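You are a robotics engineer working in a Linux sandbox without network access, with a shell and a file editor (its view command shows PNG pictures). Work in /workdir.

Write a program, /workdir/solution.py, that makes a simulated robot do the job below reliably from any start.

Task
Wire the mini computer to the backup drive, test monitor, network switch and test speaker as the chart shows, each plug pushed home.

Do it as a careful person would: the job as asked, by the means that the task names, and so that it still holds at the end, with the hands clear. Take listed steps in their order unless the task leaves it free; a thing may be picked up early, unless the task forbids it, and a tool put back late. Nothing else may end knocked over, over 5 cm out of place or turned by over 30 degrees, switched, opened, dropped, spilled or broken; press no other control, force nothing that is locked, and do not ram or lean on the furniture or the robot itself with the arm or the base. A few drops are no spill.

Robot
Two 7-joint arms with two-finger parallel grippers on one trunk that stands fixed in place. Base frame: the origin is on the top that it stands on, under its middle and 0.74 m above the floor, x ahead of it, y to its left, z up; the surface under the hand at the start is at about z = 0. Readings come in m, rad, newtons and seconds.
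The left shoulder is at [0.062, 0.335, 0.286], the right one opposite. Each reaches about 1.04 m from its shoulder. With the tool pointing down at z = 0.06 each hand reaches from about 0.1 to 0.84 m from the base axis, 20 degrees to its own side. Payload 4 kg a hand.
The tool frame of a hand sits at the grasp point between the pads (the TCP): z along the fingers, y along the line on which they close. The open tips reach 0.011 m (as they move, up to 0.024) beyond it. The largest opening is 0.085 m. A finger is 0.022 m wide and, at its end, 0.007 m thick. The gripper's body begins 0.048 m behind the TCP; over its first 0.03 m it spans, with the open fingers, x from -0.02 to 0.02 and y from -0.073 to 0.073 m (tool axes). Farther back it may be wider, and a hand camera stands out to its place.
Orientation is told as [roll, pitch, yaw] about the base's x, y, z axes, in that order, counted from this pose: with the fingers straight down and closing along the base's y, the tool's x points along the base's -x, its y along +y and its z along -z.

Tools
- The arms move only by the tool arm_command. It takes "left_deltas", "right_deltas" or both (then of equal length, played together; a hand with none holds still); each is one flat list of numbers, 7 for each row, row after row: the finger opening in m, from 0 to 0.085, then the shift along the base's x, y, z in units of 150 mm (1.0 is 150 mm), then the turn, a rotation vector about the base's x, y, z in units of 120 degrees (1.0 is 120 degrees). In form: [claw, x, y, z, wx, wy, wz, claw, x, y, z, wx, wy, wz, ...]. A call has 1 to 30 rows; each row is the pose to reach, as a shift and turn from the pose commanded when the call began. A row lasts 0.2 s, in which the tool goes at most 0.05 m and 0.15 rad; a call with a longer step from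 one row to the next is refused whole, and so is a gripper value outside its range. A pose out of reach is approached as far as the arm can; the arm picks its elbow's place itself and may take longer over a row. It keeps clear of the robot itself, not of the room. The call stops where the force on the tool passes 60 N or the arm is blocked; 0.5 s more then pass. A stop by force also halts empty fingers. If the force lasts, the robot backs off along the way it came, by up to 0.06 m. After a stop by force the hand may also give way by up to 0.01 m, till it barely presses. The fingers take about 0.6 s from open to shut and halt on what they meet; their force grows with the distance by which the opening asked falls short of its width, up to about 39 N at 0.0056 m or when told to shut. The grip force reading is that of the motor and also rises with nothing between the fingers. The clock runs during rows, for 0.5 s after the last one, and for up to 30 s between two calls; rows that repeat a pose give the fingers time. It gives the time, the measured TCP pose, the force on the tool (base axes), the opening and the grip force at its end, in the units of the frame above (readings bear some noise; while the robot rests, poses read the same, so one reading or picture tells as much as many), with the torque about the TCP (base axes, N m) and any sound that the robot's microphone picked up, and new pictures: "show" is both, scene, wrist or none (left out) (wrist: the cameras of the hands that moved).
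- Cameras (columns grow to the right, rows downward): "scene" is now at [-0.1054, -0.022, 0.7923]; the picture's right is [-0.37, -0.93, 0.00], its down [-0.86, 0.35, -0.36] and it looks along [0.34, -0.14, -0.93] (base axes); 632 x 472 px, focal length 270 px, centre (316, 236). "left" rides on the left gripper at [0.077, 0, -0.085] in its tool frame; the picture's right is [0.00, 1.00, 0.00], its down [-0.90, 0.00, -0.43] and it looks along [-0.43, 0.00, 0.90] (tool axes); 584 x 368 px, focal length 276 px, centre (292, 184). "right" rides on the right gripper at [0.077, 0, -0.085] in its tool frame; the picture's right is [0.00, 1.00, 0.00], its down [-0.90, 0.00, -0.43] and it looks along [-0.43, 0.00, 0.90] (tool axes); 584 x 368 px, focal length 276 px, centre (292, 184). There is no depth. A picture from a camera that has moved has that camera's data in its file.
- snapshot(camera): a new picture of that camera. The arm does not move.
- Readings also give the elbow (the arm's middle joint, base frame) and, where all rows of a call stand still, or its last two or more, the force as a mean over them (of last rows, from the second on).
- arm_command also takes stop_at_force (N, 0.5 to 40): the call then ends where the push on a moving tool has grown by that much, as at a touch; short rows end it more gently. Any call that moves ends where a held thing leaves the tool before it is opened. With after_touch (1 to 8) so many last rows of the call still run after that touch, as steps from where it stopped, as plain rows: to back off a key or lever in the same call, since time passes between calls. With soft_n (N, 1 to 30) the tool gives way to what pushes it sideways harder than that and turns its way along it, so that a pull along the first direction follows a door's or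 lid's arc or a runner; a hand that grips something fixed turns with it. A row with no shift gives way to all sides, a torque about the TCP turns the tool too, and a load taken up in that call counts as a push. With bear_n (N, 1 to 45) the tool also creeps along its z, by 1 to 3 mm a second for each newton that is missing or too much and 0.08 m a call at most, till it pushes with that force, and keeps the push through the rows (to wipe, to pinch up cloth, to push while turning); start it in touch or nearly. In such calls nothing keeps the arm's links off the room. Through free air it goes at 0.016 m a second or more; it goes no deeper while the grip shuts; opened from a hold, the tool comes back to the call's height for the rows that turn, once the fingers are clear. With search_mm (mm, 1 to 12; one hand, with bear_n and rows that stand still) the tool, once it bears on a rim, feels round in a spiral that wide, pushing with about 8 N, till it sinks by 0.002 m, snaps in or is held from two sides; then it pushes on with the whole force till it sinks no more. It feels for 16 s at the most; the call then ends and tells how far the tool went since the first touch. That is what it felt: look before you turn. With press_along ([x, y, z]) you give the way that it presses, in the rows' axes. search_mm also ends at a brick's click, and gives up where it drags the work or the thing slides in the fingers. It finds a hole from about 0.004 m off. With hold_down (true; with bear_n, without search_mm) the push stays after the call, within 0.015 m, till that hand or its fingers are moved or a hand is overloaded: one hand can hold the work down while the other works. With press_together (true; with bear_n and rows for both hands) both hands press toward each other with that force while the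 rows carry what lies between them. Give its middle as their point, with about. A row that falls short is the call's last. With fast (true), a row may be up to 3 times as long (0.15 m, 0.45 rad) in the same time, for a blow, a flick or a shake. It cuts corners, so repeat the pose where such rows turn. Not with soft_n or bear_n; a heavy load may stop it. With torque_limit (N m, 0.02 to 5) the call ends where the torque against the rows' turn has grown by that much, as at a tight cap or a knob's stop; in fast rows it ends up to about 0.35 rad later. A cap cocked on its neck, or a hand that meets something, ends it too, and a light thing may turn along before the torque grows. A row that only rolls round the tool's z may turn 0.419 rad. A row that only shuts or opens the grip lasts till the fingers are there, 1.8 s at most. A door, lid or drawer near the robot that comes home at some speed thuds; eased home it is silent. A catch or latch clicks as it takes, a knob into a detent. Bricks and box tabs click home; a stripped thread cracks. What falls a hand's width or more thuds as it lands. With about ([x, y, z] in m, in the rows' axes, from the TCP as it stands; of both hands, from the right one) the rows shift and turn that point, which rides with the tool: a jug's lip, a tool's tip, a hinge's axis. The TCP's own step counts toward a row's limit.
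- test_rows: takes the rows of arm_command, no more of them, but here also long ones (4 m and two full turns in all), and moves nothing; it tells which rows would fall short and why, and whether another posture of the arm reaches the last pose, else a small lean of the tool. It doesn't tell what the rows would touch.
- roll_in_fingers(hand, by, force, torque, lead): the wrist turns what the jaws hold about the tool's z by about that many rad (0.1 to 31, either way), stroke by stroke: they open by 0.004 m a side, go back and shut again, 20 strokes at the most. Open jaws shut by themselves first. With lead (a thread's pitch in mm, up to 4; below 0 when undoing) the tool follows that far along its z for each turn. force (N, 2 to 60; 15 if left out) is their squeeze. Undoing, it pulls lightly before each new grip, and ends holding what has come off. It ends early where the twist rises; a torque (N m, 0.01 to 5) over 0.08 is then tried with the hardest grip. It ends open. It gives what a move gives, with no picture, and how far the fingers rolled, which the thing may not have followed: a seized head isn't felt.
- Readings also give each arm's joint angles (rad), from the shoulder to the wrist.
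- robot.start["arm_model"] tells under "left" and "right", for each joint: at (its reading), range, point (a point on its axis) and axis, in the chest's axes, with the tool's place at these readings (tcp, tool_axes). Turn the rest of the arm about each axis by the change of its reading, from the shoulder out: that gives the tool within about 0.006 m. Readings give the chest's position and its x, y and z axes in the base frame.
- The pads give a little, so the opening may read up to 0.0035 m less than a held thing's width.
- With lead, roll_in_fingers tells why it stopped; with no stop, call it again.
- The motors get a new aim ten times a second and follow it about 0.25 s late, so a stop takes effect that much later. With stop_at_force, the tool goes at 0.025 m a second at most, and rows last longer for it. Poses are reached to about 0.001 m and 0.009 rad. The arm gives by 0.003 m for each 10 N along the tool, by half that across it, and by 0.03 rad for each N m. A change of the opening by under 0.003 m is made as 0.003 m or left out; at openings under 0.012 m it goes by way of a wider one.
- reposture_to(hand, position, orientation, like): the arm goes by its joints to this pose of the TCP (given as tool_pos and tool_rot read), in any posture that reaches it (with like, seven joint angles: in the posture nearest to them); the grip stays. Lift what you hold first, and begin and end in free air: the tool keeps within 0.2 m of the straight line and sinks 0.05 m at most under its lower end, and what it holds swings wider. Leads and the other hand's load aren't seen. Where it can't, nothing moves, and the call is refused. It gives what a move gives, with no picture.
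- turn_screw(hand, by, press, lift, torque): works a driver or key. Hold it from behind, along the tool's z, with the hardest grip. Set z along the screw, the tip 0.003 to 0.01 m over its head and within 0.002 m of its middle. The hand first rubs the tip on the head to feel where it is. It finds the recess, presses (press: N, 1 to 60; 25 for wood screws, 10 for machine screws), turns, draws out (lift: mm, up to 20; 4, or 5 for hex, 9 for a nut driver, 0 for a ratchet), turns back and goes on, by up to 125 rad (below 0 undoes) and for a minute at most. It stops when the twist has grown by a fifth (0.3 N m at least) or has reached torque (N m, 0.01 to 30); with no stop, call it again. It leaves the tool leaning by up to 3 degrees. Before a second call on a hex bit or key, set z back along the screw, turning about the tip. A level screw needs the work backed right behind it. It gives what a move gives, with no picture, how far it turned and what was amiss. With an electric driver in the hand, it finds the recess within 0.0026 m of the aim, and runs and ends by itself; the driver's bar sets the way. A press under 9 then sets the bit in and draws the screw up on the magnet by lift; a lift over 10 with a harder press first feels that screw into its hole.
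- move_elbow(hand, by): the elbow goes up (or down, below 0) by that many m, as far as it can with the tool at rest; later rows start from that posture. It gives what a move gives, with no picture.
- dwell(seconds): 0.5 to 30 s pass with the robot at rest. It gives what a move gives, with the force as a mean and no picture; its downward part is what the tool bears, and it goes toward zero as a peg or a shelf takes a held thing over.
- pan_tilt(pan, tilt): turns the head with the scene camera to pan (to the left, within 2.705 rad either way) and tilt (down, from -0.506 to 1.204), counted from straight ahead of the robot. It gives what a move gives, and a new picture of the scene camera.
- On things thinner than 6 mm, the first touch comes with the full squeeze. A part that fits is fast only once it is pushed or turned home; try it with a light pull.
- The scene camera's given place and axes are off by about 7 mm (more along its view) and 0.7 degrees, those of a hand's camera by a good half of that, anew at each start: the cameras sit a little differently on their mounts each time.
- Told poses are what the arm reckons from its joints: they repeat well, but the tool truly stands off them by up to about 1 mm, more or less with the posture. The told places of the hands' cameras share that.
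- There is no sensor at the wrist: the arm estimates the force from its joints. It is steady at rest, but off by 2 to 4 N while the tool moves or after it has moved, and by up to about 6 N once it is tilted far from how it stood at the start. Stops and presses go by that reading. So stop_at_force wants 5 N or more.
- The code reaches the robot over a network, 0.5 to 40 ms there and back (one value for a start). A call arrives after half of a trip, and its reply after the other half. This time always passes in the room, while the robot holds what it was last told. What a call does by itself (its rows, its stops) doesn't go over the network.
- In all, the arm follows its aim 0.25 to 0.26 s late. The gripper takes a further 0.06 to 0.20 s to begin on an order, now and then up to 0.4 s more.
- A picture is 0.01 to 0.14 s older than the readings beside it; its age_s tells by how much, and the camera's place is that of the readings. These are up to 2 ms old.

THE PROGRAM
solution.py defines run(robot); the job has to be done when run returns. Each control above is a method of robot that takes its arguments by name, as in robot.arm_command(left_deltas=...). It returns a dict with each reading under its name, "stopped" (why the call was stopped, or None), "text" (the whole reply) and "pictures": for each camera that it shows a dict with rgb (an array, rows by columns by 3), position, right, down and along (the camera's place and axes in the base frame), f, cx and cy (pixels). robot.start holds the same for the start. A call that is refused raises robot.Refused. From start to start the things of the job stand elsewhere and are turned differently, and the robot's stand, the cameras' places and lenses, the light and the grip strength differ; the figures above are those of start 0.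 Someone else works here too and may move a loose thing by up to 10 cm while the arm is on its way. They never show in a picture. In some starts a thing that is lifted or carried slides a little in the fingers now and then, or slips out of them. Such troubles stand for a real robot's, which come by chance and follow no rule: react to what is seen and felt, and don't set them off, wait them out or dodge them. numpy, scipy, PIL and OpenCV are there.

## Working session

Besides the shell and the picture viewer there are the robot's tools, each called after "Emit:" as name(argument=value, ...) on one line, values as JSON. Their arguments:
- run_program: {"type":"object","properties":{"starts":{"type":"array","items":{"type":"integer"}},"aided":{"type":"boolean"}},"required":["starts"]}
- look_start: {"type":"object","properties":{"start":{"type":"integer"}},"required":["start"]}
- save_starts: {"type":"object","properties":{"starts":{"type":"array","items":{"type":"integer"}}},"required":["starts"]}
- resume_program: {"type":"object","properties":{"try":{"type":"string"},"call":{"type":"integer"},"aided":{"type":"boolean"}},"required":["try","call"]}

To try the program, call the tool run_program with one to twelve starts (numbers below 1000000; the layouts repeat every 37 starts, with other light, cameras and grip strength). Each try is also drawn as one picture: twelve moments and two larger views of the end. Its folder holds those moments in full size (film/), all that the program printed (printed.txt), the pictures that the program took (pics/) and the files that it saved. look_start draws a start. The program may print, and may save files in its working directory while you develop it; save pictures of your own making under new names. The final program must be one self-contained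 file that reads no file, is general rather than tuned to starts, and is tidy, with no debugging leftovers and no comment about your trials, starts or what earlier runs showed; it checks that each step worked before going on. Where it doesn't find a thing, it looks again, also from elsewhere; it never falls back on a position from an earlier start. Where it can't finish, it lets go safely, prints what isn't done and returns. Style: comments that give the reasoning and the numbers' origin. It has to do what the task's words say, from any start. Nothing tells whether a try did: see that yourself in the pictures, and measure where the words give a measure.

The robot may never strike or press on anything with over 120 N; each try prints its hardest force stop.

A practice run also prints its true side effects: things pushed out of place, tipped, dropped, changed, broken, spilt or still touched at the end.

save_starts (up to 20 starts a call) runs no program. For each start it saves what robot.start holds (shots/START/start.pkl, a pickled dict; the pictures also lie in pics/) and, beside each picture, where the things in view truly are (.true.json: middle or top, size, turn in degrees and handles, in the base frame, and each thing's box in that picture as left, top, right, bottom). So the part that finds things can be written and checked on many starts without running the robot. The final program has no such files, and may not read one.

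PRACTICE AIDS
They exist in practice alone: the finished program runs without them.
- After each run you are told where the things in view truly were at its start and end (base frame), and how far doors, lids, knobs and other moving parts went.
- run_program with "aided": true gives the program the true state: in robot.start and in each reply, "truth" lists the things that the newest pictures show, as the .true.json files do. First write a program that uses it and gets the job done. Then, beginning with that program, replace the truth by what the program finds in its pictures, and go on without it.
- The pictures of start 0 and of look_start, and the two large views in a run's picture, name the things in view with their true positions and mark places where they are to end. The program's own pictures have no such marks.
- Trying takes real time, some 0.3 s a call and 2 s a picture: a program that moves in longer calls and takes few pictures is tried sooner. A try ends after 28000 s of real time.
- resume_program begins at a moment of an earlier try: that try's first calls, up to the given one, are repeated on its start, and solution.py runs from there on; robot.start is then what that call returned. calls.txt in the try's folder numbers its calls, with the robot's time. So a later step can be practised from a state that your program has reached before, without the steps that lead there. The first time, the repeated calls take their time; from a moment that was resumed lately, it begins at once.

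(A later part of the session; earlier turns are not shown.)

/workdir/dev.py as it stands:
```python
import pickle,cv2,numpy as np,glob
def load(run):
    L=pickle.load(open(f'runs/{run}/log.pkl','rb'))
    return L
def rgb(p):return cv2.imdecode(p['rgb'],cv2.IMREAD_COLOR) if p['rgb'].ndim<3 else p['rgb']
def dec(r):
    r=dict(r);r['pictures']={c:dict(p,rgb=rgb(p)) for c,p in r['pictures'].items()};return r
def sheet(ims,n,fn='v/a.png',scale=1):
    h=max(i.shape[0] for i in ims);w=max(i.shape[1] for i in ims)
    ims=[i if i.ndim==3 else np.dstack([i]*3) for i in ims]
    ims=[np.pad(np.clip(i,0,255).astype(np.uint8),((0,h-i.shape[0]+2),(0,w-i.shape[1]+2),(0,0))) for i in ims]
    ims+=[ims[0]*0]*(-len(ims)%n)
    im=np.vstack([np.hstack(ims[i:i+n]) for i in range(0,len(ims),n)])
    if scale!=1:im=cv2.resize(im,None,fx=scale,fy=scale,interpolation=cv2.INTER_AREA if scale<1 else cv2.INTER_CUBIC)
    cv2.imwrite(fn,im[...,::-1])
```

View /tmp/a.png

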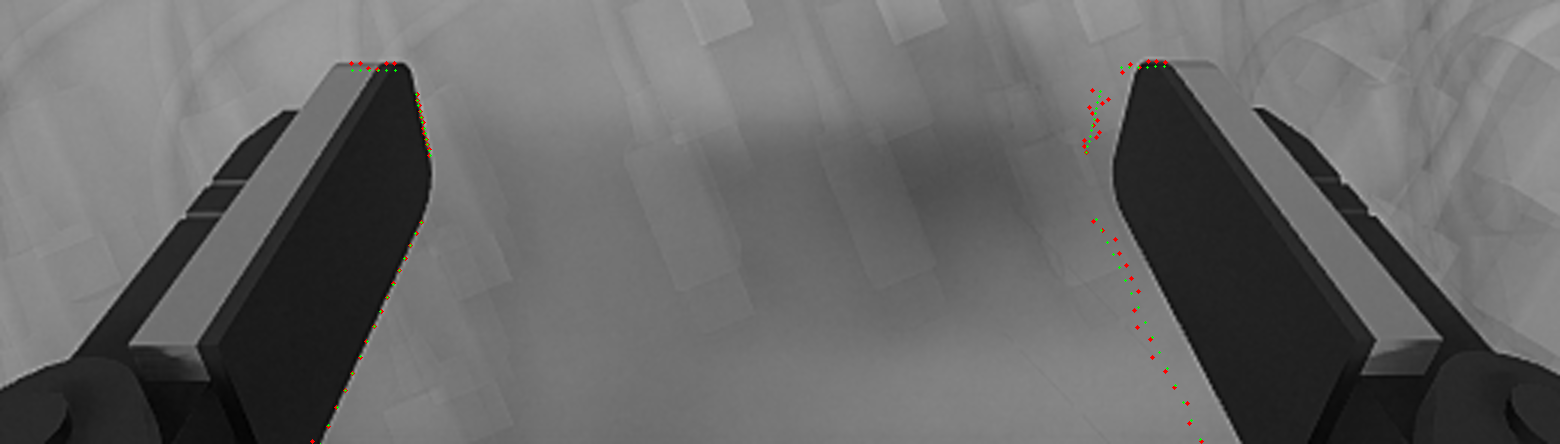

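```bash
cd /workdir && ls && wc -l src/*
```

```text
aims.pkl
ba1.py
ba2.py
ba3.py
base.py
build.py
dev.py
dims.py
ed.py
exp_a.py
exp_b.py
exp_c.py
exp_cable.py
exp_common.py
exp_hook.py
exp_resume.py
exp_stop.py
exp_survey.py
exp_wedge.py
faces.py
fing.py
fing2.py
fing3.py
fingers.pkl
harness.py
helds.pkl
kin.py
lg.sh
m.py
m0.pkl
mk.sh
noise.py
off.py
out.txt
pics
probes.py
runs
shots
sm.sh
solution.py
solution_025.py
solution_028.py
src
src_012
src_016
src_017
src_020
src_022
src_024
src_026
src_028
src_035
start0
t1.py
t10.py
t11.py
t12.py
t13.py
t14.py
t15.py
t16.py
t17.py
t18.py
t19.py
t2.py
t20.py
t21.py
t22.py
t23.py
t24.py
t25.py
t26.py
t27.py
t28.py
t29.py
t3.py
t30.py
t31.py
t32.py
t4.py
t5.py
t6.py
t7.py
t8.py
t9.py
util.py
v
  104 src/10_geometry.py
  155 src/20_arm.py
   43 src/30_facts.py
  117 src/40_camera.py
  156 src/45_print.py
  148 src/50_plugs.py
  149 src/60_bench.py
   74 src/70_grip.py
  149 src/80_find.py
  251 src/82_plan.py
  326 src/84_work.py
 1672 total
```

```bash
cd /workdir && cat src/40*.py && cat t32.py
```

```text
# ----------------------------------------------------------------- pictures
CAMERA_PLACE = np.array([0.077, 0.0, -0.085])   # in the tool frame
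CAMERA_AXIS = np.array([-0.43, 0.0, 0.903])


def blur(image, sigma):
    return cv2.GaussianBlur(image, (0, 0), sigma)


def nudge(values):
    """The small motion given by three shifts and a rotation vector."""
    result = np.eye(4)
    result[:3, :3] = Rotation.from_rotvec(values[3:]).as_matrix()
    result[:3, 3] = values[:3]
    return result


class View:
    """The picture that a hand has just taken, and where its camera was."""

    def __init__(self, hand):
        picture = hand.reply["pictures"][hand.side]
        self.tool = hand.at
        if hand.mount is None:
            self.camera = np.eye(4)
            self.camera[:3] = np.c_[picture["right"], picture["down"], picture["along"], picture["position"]]
        else:
            self.camera = self.tool @ hand.mount
        # A pixel's middle lies half a pixel beyond its index.
        self.lens = np.array([[picture["f"], 0, picture["cx"] - 0.5],
                              [0, picture["f"], picture["cy"] - 0.5], [0, 0, 1]])
        self.rgb = np.asarray(picture["rgb"], np.float32)
        self.grey = self.rgb.mean(2)
        self.free = np.ones_like(self.grey)     # 0 where the hand hides the scene
        half = hand.opening / 2
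        tip = FINGERTIP - 0.013 * (hand.opening / OPEN) ** 2.7    # the fingers shorten as they open
        pad = [(0.011, half, tip), (0.011, half + 0.008, tip), (0.011, half, tip - 0.04),
               (0.011, half + 0.013, tip - 0.02), (0.011, half + 0.013, tip - 0.04)]
        inner_link = [(0.0195, half + y, tip - 0.041) for y in (0.002, 0.013)] + [
            (0.0195, y, -0.078) for y in (0.006, 0.022)]
        outer_link = [(0.0135, half + 0.002, tip - 0.036), (0.007, half + 0.036, tip - 0.047),
                      (0.007, 0.067 + half / 6, -0.075), (0.007, 0.02, -0.078)]
        for part, side in itertools.product((pad, inner_link, outer_link), (1, -1)):
            self.hide(place(self.tool, np.r_[part, np.multiply(part, [-1, 1, 1])] * [1, side, 1]))

    def hide(self, corners):
        """Marks what lies behind the convex solid with these corners, with a pixel to spare."""
        outline = cv2.convexHull(np.round(self.pixels(corners)).astype(np.int32))
        cv2.fillConvexPoly(self.free, outline, 0)
        cv2.polylines(self.free, [outline], True, 0, 2)

    def pixels(self, points):
        seen = place(inv(self.camera), points) @ self.lens.T
        return seen[..., :2] / np.maximum(seen[..., 2:], 0.005)

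    def flatten(self, image, frame, corner, right, down, shape):
        """A plane seen square on: its first pixel and its pixel steps are given in a frame."""
        plane = (inv(self.camera) @ frame)[:3] @ np.c_[[*right, 0], [*down, 0], [*corner, 1]]
        return cv2.warpPerspective(image, self.lens @ plane, (shape[1], shape[0]),
                                   flags=cv2.INTER_LINEAR | cv2.WARP_INVERSE_MAP)


def sample(image, pixels):
    flat = pixels.astype(np.float32).reshape(-1, pixels.shape[-2], 2)
    return cv2.remap(image, flat, None, cv2.INTER_LINEAR).reshape(pixels.shape[:-1] + image.shape[2:])


def pad_edges():
    """Points on edges of the wide open pads, the edges' directions, and the way to the background."""
    edges = [((-0.0104, 0.0426, -0.022), (-0.0104, 0.0426, 0.005), (-1, -1, 0), 16),
             ((-0.005, 0.0426, 0.011), (0.005, 0.0426, 0.011), (0, -1, 0), 12),
             ((0.0097, 0.0438, 0.0097), (0.0097, 0.049, 0.0097), (0, 0, 1), 6)]
    rows = [np.array([point, np.subtract(b, a), out]) * [1, side, 1]
            for side in (1, -1) for a, b, out, count in edges for point in np.linspace(a, b, count)]
    return np.transpose(rows, (1, 0, 2))


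def fit_mount(views):
    """The camera's pose in the tool frame, from the black pads against the table, or None.

    The told place is off by up to 9 mm, more than a socket forgives. Fitted to the
    pads, the camera is right just where the plugs are held. In the mean of
    several views the pads stay sharp and what lies behind them fades.
    """
    points, along, out = pad_edges()
    told, lens = inv(views[0].tool) @ views[0].camera, views[0].lens
    shade = np.mean([view.grey for view in views], axis=0)

    def pixels(error, spots=points):
        seen = place(inv(told @ nudge(error)), spots) @ lens.T
        return seen[:, :2] / seen[:, 2:]

    error = np.zeros(6)
    normal = (pixels(error, points + 0.01 * along) - pixels(error))[:, ::-1] * [1, -1]
    normal *= np.sign(((pixels(error, points + 0.001 * out) - pixels(error)) * normal).sum(1))[:, None]
    normal /= np.linalg.norm(normal, axis=1)[:, None]

    def rise(image, at, span):
        return sample(image, at + span * normal) - sample(image, at - span * normal)

    # First a search over the whole range of the mount, then a fit to the edges themselves.
    shifts = np.array(list(itertools.product(np.arange(-0.014, 0.0141, 0.001), repeat=3)))
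    seen = (place(inv(told), points) - shifts[:, None]) @ lens.T
    error[:3] = shifts[rise(np.log(shade + 10), seen[..., :2] / seen[..., 2:], 2.0).sum(1).argmax()]
    for reach in (4, 3, 3):
        steps = np.arange(-reach, reach, 0.1)[:, None]
        slope = rise(shade, pixels(error) + steps[..., None] * normal, 0.7)
        weight = np.clip(slope - 0.6 * slope.max(0), 0, None) + 1e-9
        edge = pixels(error) + normal * ((weight * steps).sum(0) / weight.sum(0))[:, None]
        # Edges scatter by 0.2 pixel; the mount's turn is known to about 0.005 rad.
        fit = optimize.least_squares(
            lambda e: np.r_[((pixels(e) - edge) * normal).sum(1) / 0.2, e[3:] / 0.005],
            error, x_scale=0.001, loss="cauchy")
        error = fit.x
    return told @ nudge(error) if np.mean(np.abs(fit.fun) < 2) > 0.85 else None


from off import *
import inspect,re
src=open('src/40_camera.py').read()
s=src[src.index('def fit_mount'):].replace('def fit_mount','def fit_dbg').replace("    return told @ nudge(error) if","    return error,fit.fun,edge,pixels(error),shade,slope.max(0)\n    return told @ nudge(error) if")
exec(s)
if __name__=='__main__':
    L=[FH(r) for n,name,kw,r in load('035_start1483')[1:] if r['pictures']]
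    V=[View(h) for h in L]
    for k in (2,3,9):
        e,f,edge,px,shade,sl=fit_dbg(V[:k]);print(k,e*1000,np.mean(abs(f)<2));print(f.round(1));print(sl.round(0))
    im=cv2.resize(np.dstack([shade]*3)[220:368,40:560].astype(np.uint8),None,fx=3,fy=3,interpolation=cv2.INTER_CUBIC)
    for a,b in zip(edge,px):
        cv2.circle(im,tuple(np.round((a+.5-[40,220])*3).astype(int)),2,(0,0,255),-1);cv2.circle(im,tuple(np.round((b+.5-[40,220])*3).astype(int)),1,(0,255,0),-1)
    cv2.imwrite('/tmp/a.png',im)
```

```bash
cd /workdir && cat src/10*.py src/20*.py src/30*.py && cat off.py
```

```text
"""Wires the mini computer to the drive, the monitor, the switch and the speaker as the chart shows.

1. Each hand camera is calibrated on its own finger pads, as a socket forgives little over a millimetre.
2. The devices are found by the print on their fronts, and the chart is read.
3. A device stands loose, so it is first set against the rail behind it, which then takes the push.
4. The plugs are found by their colours. Those that lie in another lead's way are moved aside.
5. A plug is picked up, measured in the fingers, and pushed straight in till it is heard to snap home.
6. At the end every plug is looked at once more, and any that stands out is pushed again.

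A step that does not work raises a Setback; the next try begins with a fresh look.
"""
import collections
import contextlib
import copy
import functools
import itertools
import operator

import cv2
import numpy as np
from scipy import ndimage, optimize, spatial
from scipy.spatial.transform import Rotation

inv = np.linalg.inv
first = operator.itemgetter(0)


class Setback(Exception):
    """A step did not work; the caller looks again and tries anew."""


# ---------------------------------------------------------------- geometry
# Lengths are in m, angles in degrees, poses are 4 x 4 matrices. A plug's frame
# sits in the middle of its body's front, x along the tip and z up. A socket's
# frame is that of a plug pushed home in it. A device's frame lies on the table
# under the middle of its front, x into the device.

def pose(x=0.0, y=0.0, z=0.0, yaw=0.0, lean=0.0, roll=0.0):
    """Positive lean lifts the x axis, so that a hanging hand points ahead."""
    result = np.eye(4)
    result[:3, :3] = Rotation.from_euler("ZXY", [yaw, roll, -lean], degrees=True).as_matrix()
    result[:3, 3] = x, y, z
    return result


DOWN = np.diag([-1.0, 1.0, -1.0, 1.0])  # the tool's axes with the fingers straight down


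def pitched(pivot, lean):
    return pivot @ pose(lean=lean) @ inv(pivot)


def place(frame, points):
    return np.asarray(points) @ frame[:3, :3].T + frame[:3, 3]


def heading(frame):
    return np.degrees(np.arctan2(frame[1, 0], frame[0, 0]))


def pitch(frame):
    return np.degrees(np.arcsin(frame[2, 0]))


def distance(a, b):
    return np.linalg.norm(a[:3, 3] - b[:3, 3])


def turn_between(a, b):
    return Rotation.from_matrix(b[:3, :3] @ a[:3, :3].T).as_rotvec()


def at_height(frame, z):
    result = frame.copy()
    result[2, 3] = z
    return result


def through(stops, step, turn_step=0.13):
    """Poses on straight lines through the stops, at most step (m) and turn_step (rad) apart."""
    way = stops[:1]
    for a, b in zip(stops, stops[1:]):
        turn = turn_between(a, b)
        count = int(max(distance(a, b) / step, np.linalg.norm(turn) / turn_step)) + 1
        shares = np.arange(1, count + 1)[:, None] / count
        poses = np.tile(np.eye(4), (count, 1, 1))
        poses[:, :3, :3] = Rotation.from_rotvec(shares * turn).as_matrix() @ a[:3, :3]
        poses[:, :3, 3] = a[:3, 3] + shares * (b[:3, 3] - a[:3, 3])
        way += list(poses)
    return way


def box(xs, ys, zs):
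    return np.array(list(itertools.product(xs, ys, zs)))


def minimize(cost, steps, tolerance):
    """The values near zero at which cost is least, and that cost; steps are the first ones tried."""
    simplex = np.r_[np.zeros((1, len(steps))), np.diag(steps)]
    fit = optimize.minimize(cost, simplex[0], method="Nelder-Mead",
                            options={"initial_simplex": simplex, "xatol": tolerance, "fatol": 1e-3})
    return fit.x, fit.fun


# -------------------------------------------------------------------- arms
# Link lengths, shoulder and joint ranges as robot.start["arm_model"] gives them.
UPPER_ARM, FOREARM, WRIST_TO_TCP = 0.421, 0.3143, 0.3095
SHOULDER = np.array([0.06, 0.33, 0.286])
JOINT_RANGE = np.array([3.05, 2.2, 3.05, np.inf, 3.05, 2.04, 3.05])
WRIST_REACH = 0.248, 0.725     # from the shoulder: elbow folded, elbow straight
SWIVELS = np.radians(np.arange(-70, 71, 5))
MIRROR = {"left": 1, "right": -1}
OPEN = 0.085
FINGERTIP = 0.024              # how far the nearly shut fingers reach beyond the TCP


def spare_reach(side, tools):
    """How far the wrist is inside the shell that it can reach, for a tool pose or an array of them."""
    wrists = tools[..., :3, 3] - WRIST_TO_TCP * tools[..., :3, 2]
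    reach = np.linalg.norm(wrists - SHOULDER * [1, MIRROR[side], 1], axis=-1)
    return np.minimum(reach - WRIST_REACH[0], WRIST_REACH[1] - reach)


def arm_points(side, tool):
    """The shoulder, the elbow at each swivel round the line from there to the wrist, and the wrist."""
    shoulder = SHOULDER * [1, MIRROR[side], 1]
    wrist = tool[:3, 3] - WRIST_TO_TCP * tool[:3, 2]
    reach = np.linalg.norm(wrist - shoulder)
    axis = (wrist - shoulder) / reach
    sideways = np.array([-axis[1], axis[0], 0]) / np.hypot(*axis[:2])
    outward = np.outer(np.cos(SWIVELS), np.cross(axis, sideways)) + np.outer(np.sin(SWIVELS), sideways)
    along = min((UPPER_ARM ** 2 - FOREARM ** 2 + reach ** 2) / (2 * reach), UPPER_ARM)
    return shoulder, shoulder + along * axis + np.sqrt(UPPER_ARM ** 2 - along ** 2) * outward, wrist


def postures(side, tool):
    """Joint angles that reach a tool pose, and a cost for each set of them.

    There are four sets for each swivel: shoulder and wrist each bent this way or that.
    """
    mirror = MIRROR[side]
    shoulder, elbow, wrist = arm_points(side, tool)
    upper, fore = (elbow - shoulder) / UPPER_ARM, (wrist - elbow) / FOREARM
    hinge = np.cross(upper, fore)
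    hinge /= np.linalg.norm(hinge, axis=1)[:, None]

    def link(direction):
        return Rotation.from_matrix(np.stack([np.cross(hinge, direction), hinge, direction], axis=2))

    def both_ways(angles):
        return angles, angles * [1, -1, 1] - np.pi * np.sign(angles) * [1, 0, 1]

    flange = Rotation.from_matrix(tool[:3, :3] * [-1, -1, 1])
    shoulders = both_ways(link(upper).as_euler("ZYZ"))
    wrists = both_ways((link(fore).inv() * flange).as_euler("ZYZ"))
    bend = np.arccos((upper * fore).sum(1))
    joints = np.vstack([np.c_[s, bend, w] for s in shoulders for w in wrists])
    joints *= [-mirror, 1, mirror, 1, mirror, 1, mirror]
    margin = (JOINT_RANGE - np.abs(joints)).min(1)
    # Best is an upright elbow, an untwisted arm, and room to every limit.
    cost = np.tile(4 * SWIVELS ** 2, 4) + 0.05 * (joints[:, 2] ** 2 + joints[:, 4] ** 2)
    cost += 20 * np.clip(0.45 - margin, 0, None) ** 2 + 2 * np.exp(-spare_reach(side, tool) / 0.012)
    # A wall may stand close by on the left: the elbow keeps to its shoulder's line or the hand's.
    by_wall = np.tile(elbow[:, 1] > max(SHOULDER[1] + 0.03, tool[1, 3] + 0.05), 4)
    allowed = (margin > 0.1) & ~by_wall
    return joints[allowed], cost[allowed]


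def route(hand, stops):
    """The cost of going straight from stop to stop, and the posture to begin in.

    The last joint cannot turn through the back of its range, so the first
    posture decides whether the rest of the way can be gone.
    """
    way = through(stops, 0.05, 0.25)
    if spare_reach(hand.side, np.array(way)).min() < 0:
        return np.inf, hand.joints
    later, total = postures(hand.side, way[-1])
    for tool in way[-2::-1]:
        joints, cost = postures(hand.side, tool)
        jump = np.abs(joints[:, None] - later[None]).max(2)
        cost += (total + np.where(jump < 0.8, 2 * jump ** 2, np.inf)).min(1, initial=np.inf)
        later, total = joints[cost < np.inf], cost[cost < np.inf]
    total = total / len(way) + 0.03 * np.abs(later - hand.joints).max(1)
    # Bending the wrist the other way would swing the hand too wide.
    return min(((cost, joints) for cost, joints in zip(total, later) if joints[5] > 0),
               key=first, default=(np.inf, hand.joints))


def hull(opening):
    """Points on the outside of a hand, in its tool frame."""
    half = opening / 2
    sections = [  # from z, to z, least x, most x, half width
        (FINGERTIP, -0.01, -0.011, 0.011, half + 0.009),
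        (-0.01, -0.02, -0.0135, 0.0135, half + 0.02),
        (-0.02, -0.078, -0.02, 0.02, 0.06 + half / 3),
        (-0.081, -0.3, -0.056, 0.056, 0.056),       # the base and the wrist, as felt against an edge
        (-0.07, -0.11, 0.05, 0.1, 0.045)]           # the camera
    return np.array([point for z0, z1, x0, x1, y in sections for point in itertools.product(
        (x0, x1), np.linspace(-y, y, 5), np.linspace(z0, z1, int((z0 - z1) / 0.012) + 2))])


class Hand:
    """One arm, with its readings and the pose that it was last told."""

    def __init__(self, robot, side):
        self.robot, self.side = robot, side
        self.mount = None    # the camera in the tool frame, once it has been measured
        self._read(robot.start)
        self.told, self.told_opening = self.at, OPEN

    def _read(self, reply):
        self.reply = reply
        self.at = np.eye(4)
        self.at[:3, :3] = Rotation.from_euler("xyz", reply[self.side + "_tool_rot"]).as_matrix() @ DOWN[:3, :3]
        self.at[:3, 3] = reply[self.side + "_tool_pos"]
        self.force = np.array(reply[self.side + "_ft_force"])
        self.opening = reply[self.side + "_opening"]
        self.joints = np.array(reply[self.side + "_joint angles"])

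    def _rows(self, way):
        return {self.side + "_deltas": [float(value) for tool in way for value in (
            self.told_opening, *(tool[:3, 3] - self.told[:3, 3]) / 0.15,
            *turn_between(self.told, tool) / np.radians(120))]}

    def move(self, *stops, opening=None, step=0.04, rest=0, look=False, **guard):
        """Goes straight through the stops and rests for some rows; tells whether it arrived."""
        if opening is not None:
            self.told_opening = min(opening, OPEN)
        stops = [self.told, *stops]
        way = through(stops, step)[1:] + stops[-1:] * rest
        for done in range(0, len(way), 30):
            part = way[done:done + 30]
            show = {"show": "wrist"} if look and done + 30 >= len(way) else {}
            self._read(self.robot.arm_command(**self._rows(part), **show, **guard))
            if self.reply["stopped"] or "out of reach" in self.reply["text"]:
                self.told = self.at    # the robot, too, goes on from where it got
                return False
            self.told = part[-1]
        return True

    def go(self, *stops, **options):
        if not self.move(*stops, **options):
            raise Setback(f"the {self.side} arm was stopped on its way")

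    def reposture(self, tool, joints):
        """Goes to a pose in free air, in the posture nearest to these joint angles."""
        ahead = pose(0.45, 0.2 * MIRROR[self.side], 0.35) @ DOWN      # a way round the arm's own base
        for stops in ([tool], [ahead, tool]):
            with contextlib.suppress(self.robot.Refused):
                for stop in stops:
                    angles = Rotation.from_matrix((stop @ DOWN)[:3, :3]).as_euler("xyz")
                    self._read(self.robot.reposture_to(hand=self.side, position=stop[:3, 3].tolist(),
                                                       orientation=angles.tolist(), like=joints.tolist()))
                    self.told = self.at if self.reply["stopped"] else stop
                return
        self.go(tool)       # in the present posture, then


# ------------------------------------------------------ the things of the job
# Sizes as measured in close pictures of the hand cameras.
# A lead is stiff and keeps the shape of a U, whose bottom lies a depth behind the bodies' fronts.
# Its tint is the mix of red, green and blue that sets it off from grey.
Lead = collections.namedtuple("Lead", "width height tip tip_width tip_height depth tint")
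LEADS = {"white": Lead(0.017, 0.011, 0.009, 0.012, 0.0045, 0.1, (0.6, 0.6, 0.6)),
         "red": Lead(0.021, 0.012, 0.009, 0.014, 0.0045, 0.14, (1, -0.5, -0.5)),
         "yellow": Lead(0.014, 0.013, 0.013, 0.0117, 0.008, 0.1, (0.5, 0.5, -1)),
         "green": Lead(0.011, 0.011, 0.014, 0.0035, 0.0035, 0.14, (-0.5, 1, -0.5))}
BODY = 0.030            # length of every plug's body
CABLE = 0.004           # thickness of every cable
SOCKET_HEIGHT, LABEL_HEIGHT, NAME_HEIGHT = 0.036, 0.052, 0.011

# A socket: its lead, its place to the left of the front's middle, its label's type size.
Socket = collections.namedtuple("Socket", "lead left type_size")
# A device: the name on its front with its type size, +1 for light print and -1 for dark,
# its sockets by label, and its solid parts as (front, back, width, top).
Device = collections.namedtuple("Device", "name type_size ink sockets boxes")
DEVICES = {
    "computer": Device("MINI COMPUTER", 0.0107, -1, {
        "USB 1": Socket("white", 0.094, 0.0091), "USB 2": Socket("white", 0.062, 0.0091),
        "VIDEO": Socket("red", 0.022, 0.0086), "OUT": Socket("green", -0.018, 0.0108),
        "MIC": Socket("green", -0.050, 0.0108), "LAN": Socket("yellow", -0.088, 0.0108)},
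        [(0, 0.12, 0.232, 0.064)]),
    "drive": Device("BACKUP DRIVE", 0.0077, 1, {"USB": Socket("white", 0, 0.0108)},
                    [(0, 0.12, 0.072, 0.11)]),
    "monitor": Device("TEST MONITOR", 0.0108, 1, {"VIDEO": Socket("red", 0, 0.0086)},
                      [(0, 0.12, 0.164, 0.062), (0.07, 0.12, 0.2, 0.202)]),
    "switch": Device("NETWORK SWITCH", 0.0093, 1, {
        str(n + 1): Socket("yellow", 0.048 - 0.032 * n, 0.0108) for n in range(4)},
        [(0, 0.12, 0.132, 0.062)]),
    "speaker": Device("TEST SPEAKER", 0.0102, 1, {"IN": Socket("green", 0, 0.0108)},
                      [(0, 0.12, 0.092, 0.15)])}


class End(collections.namedtuple("End", "device label")):
    """A socket that is to take one end of a lead."""

    @property
    def colour(self):
        return DEVICES[self.device].sockets[self.label].lead


import glob,os
for f in sorted(glob.glob('/workdir/src/[1-8]*.py')):exec(compile(open(f).read(),f,'exec'))
from dev import *
np.set_printoptions(precision=3,suppress=True,linewidth=200)
class FH(Hand):
    def __init__(s,rep,side=None,mount=None):
        rep=dec(rep);s.side=side or list(rep['pictures'])[0];s._read(rep);s.mount=mount
def ps(T):
    e=Rotation.from_matrix(T[:3,:3]).as_euler('ZXY',degrees=True)
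    return '(%.1f %.1f %.1f | y%.1f l%.1f r%.1f)'%(*(T[:3,3]*1000),e[0],-e[2],e[1])
def views(run):
    "list of (n,tag,View,reply) with calibrated mounts"
    L=[(n,r,FH(r)) for n,name,kw,r in load(run)[1:] if r['pictures']];M={}
    for side in('left','right'):
        V=[View(h) for n,r,h in L if h.side==side and (r.get('tag') in('cal','plugs','chart') if run<'008' else r.get('tag')=='cal')]
        M[side]=fit_mount(V) if V else None
        if V and M[side] is None:print('no mount',run,side)
    for n,r,h in L:h.mount=M[h.side]
    return [(n,r.get('tag'),View(h),r) for n,r,h in L]
def old(run):
    L=pickle.load(open(f'runs/{run}/log.pkl','rb'))
    M=pickle.load(open('m0.pkl','rb'))
    return [(i,t,View(FH(r,s,M[s])),r) for i,(s,t,r) in enumerate(L)]
def tdev(rep,name):
    for t in rep['truth']:
        if name in t['name'] and 'yaw' in t and 'plug' not in t['name']:return pose(*t['centre'][:2],yaw=t['yaw']+90)@pose(-.06)
def tplugs(rep,col):
    return [pose(*t['centre'][:2],t['centre'][2],yaw=t['yaw']+90)@pose(.015-LEADS[col].tip/2) for t in rep['truth'] if t['name']==col+' plug']
SURV=['007_start%d'%k for k in (1,4,9,11,14,15,17,19)]
```

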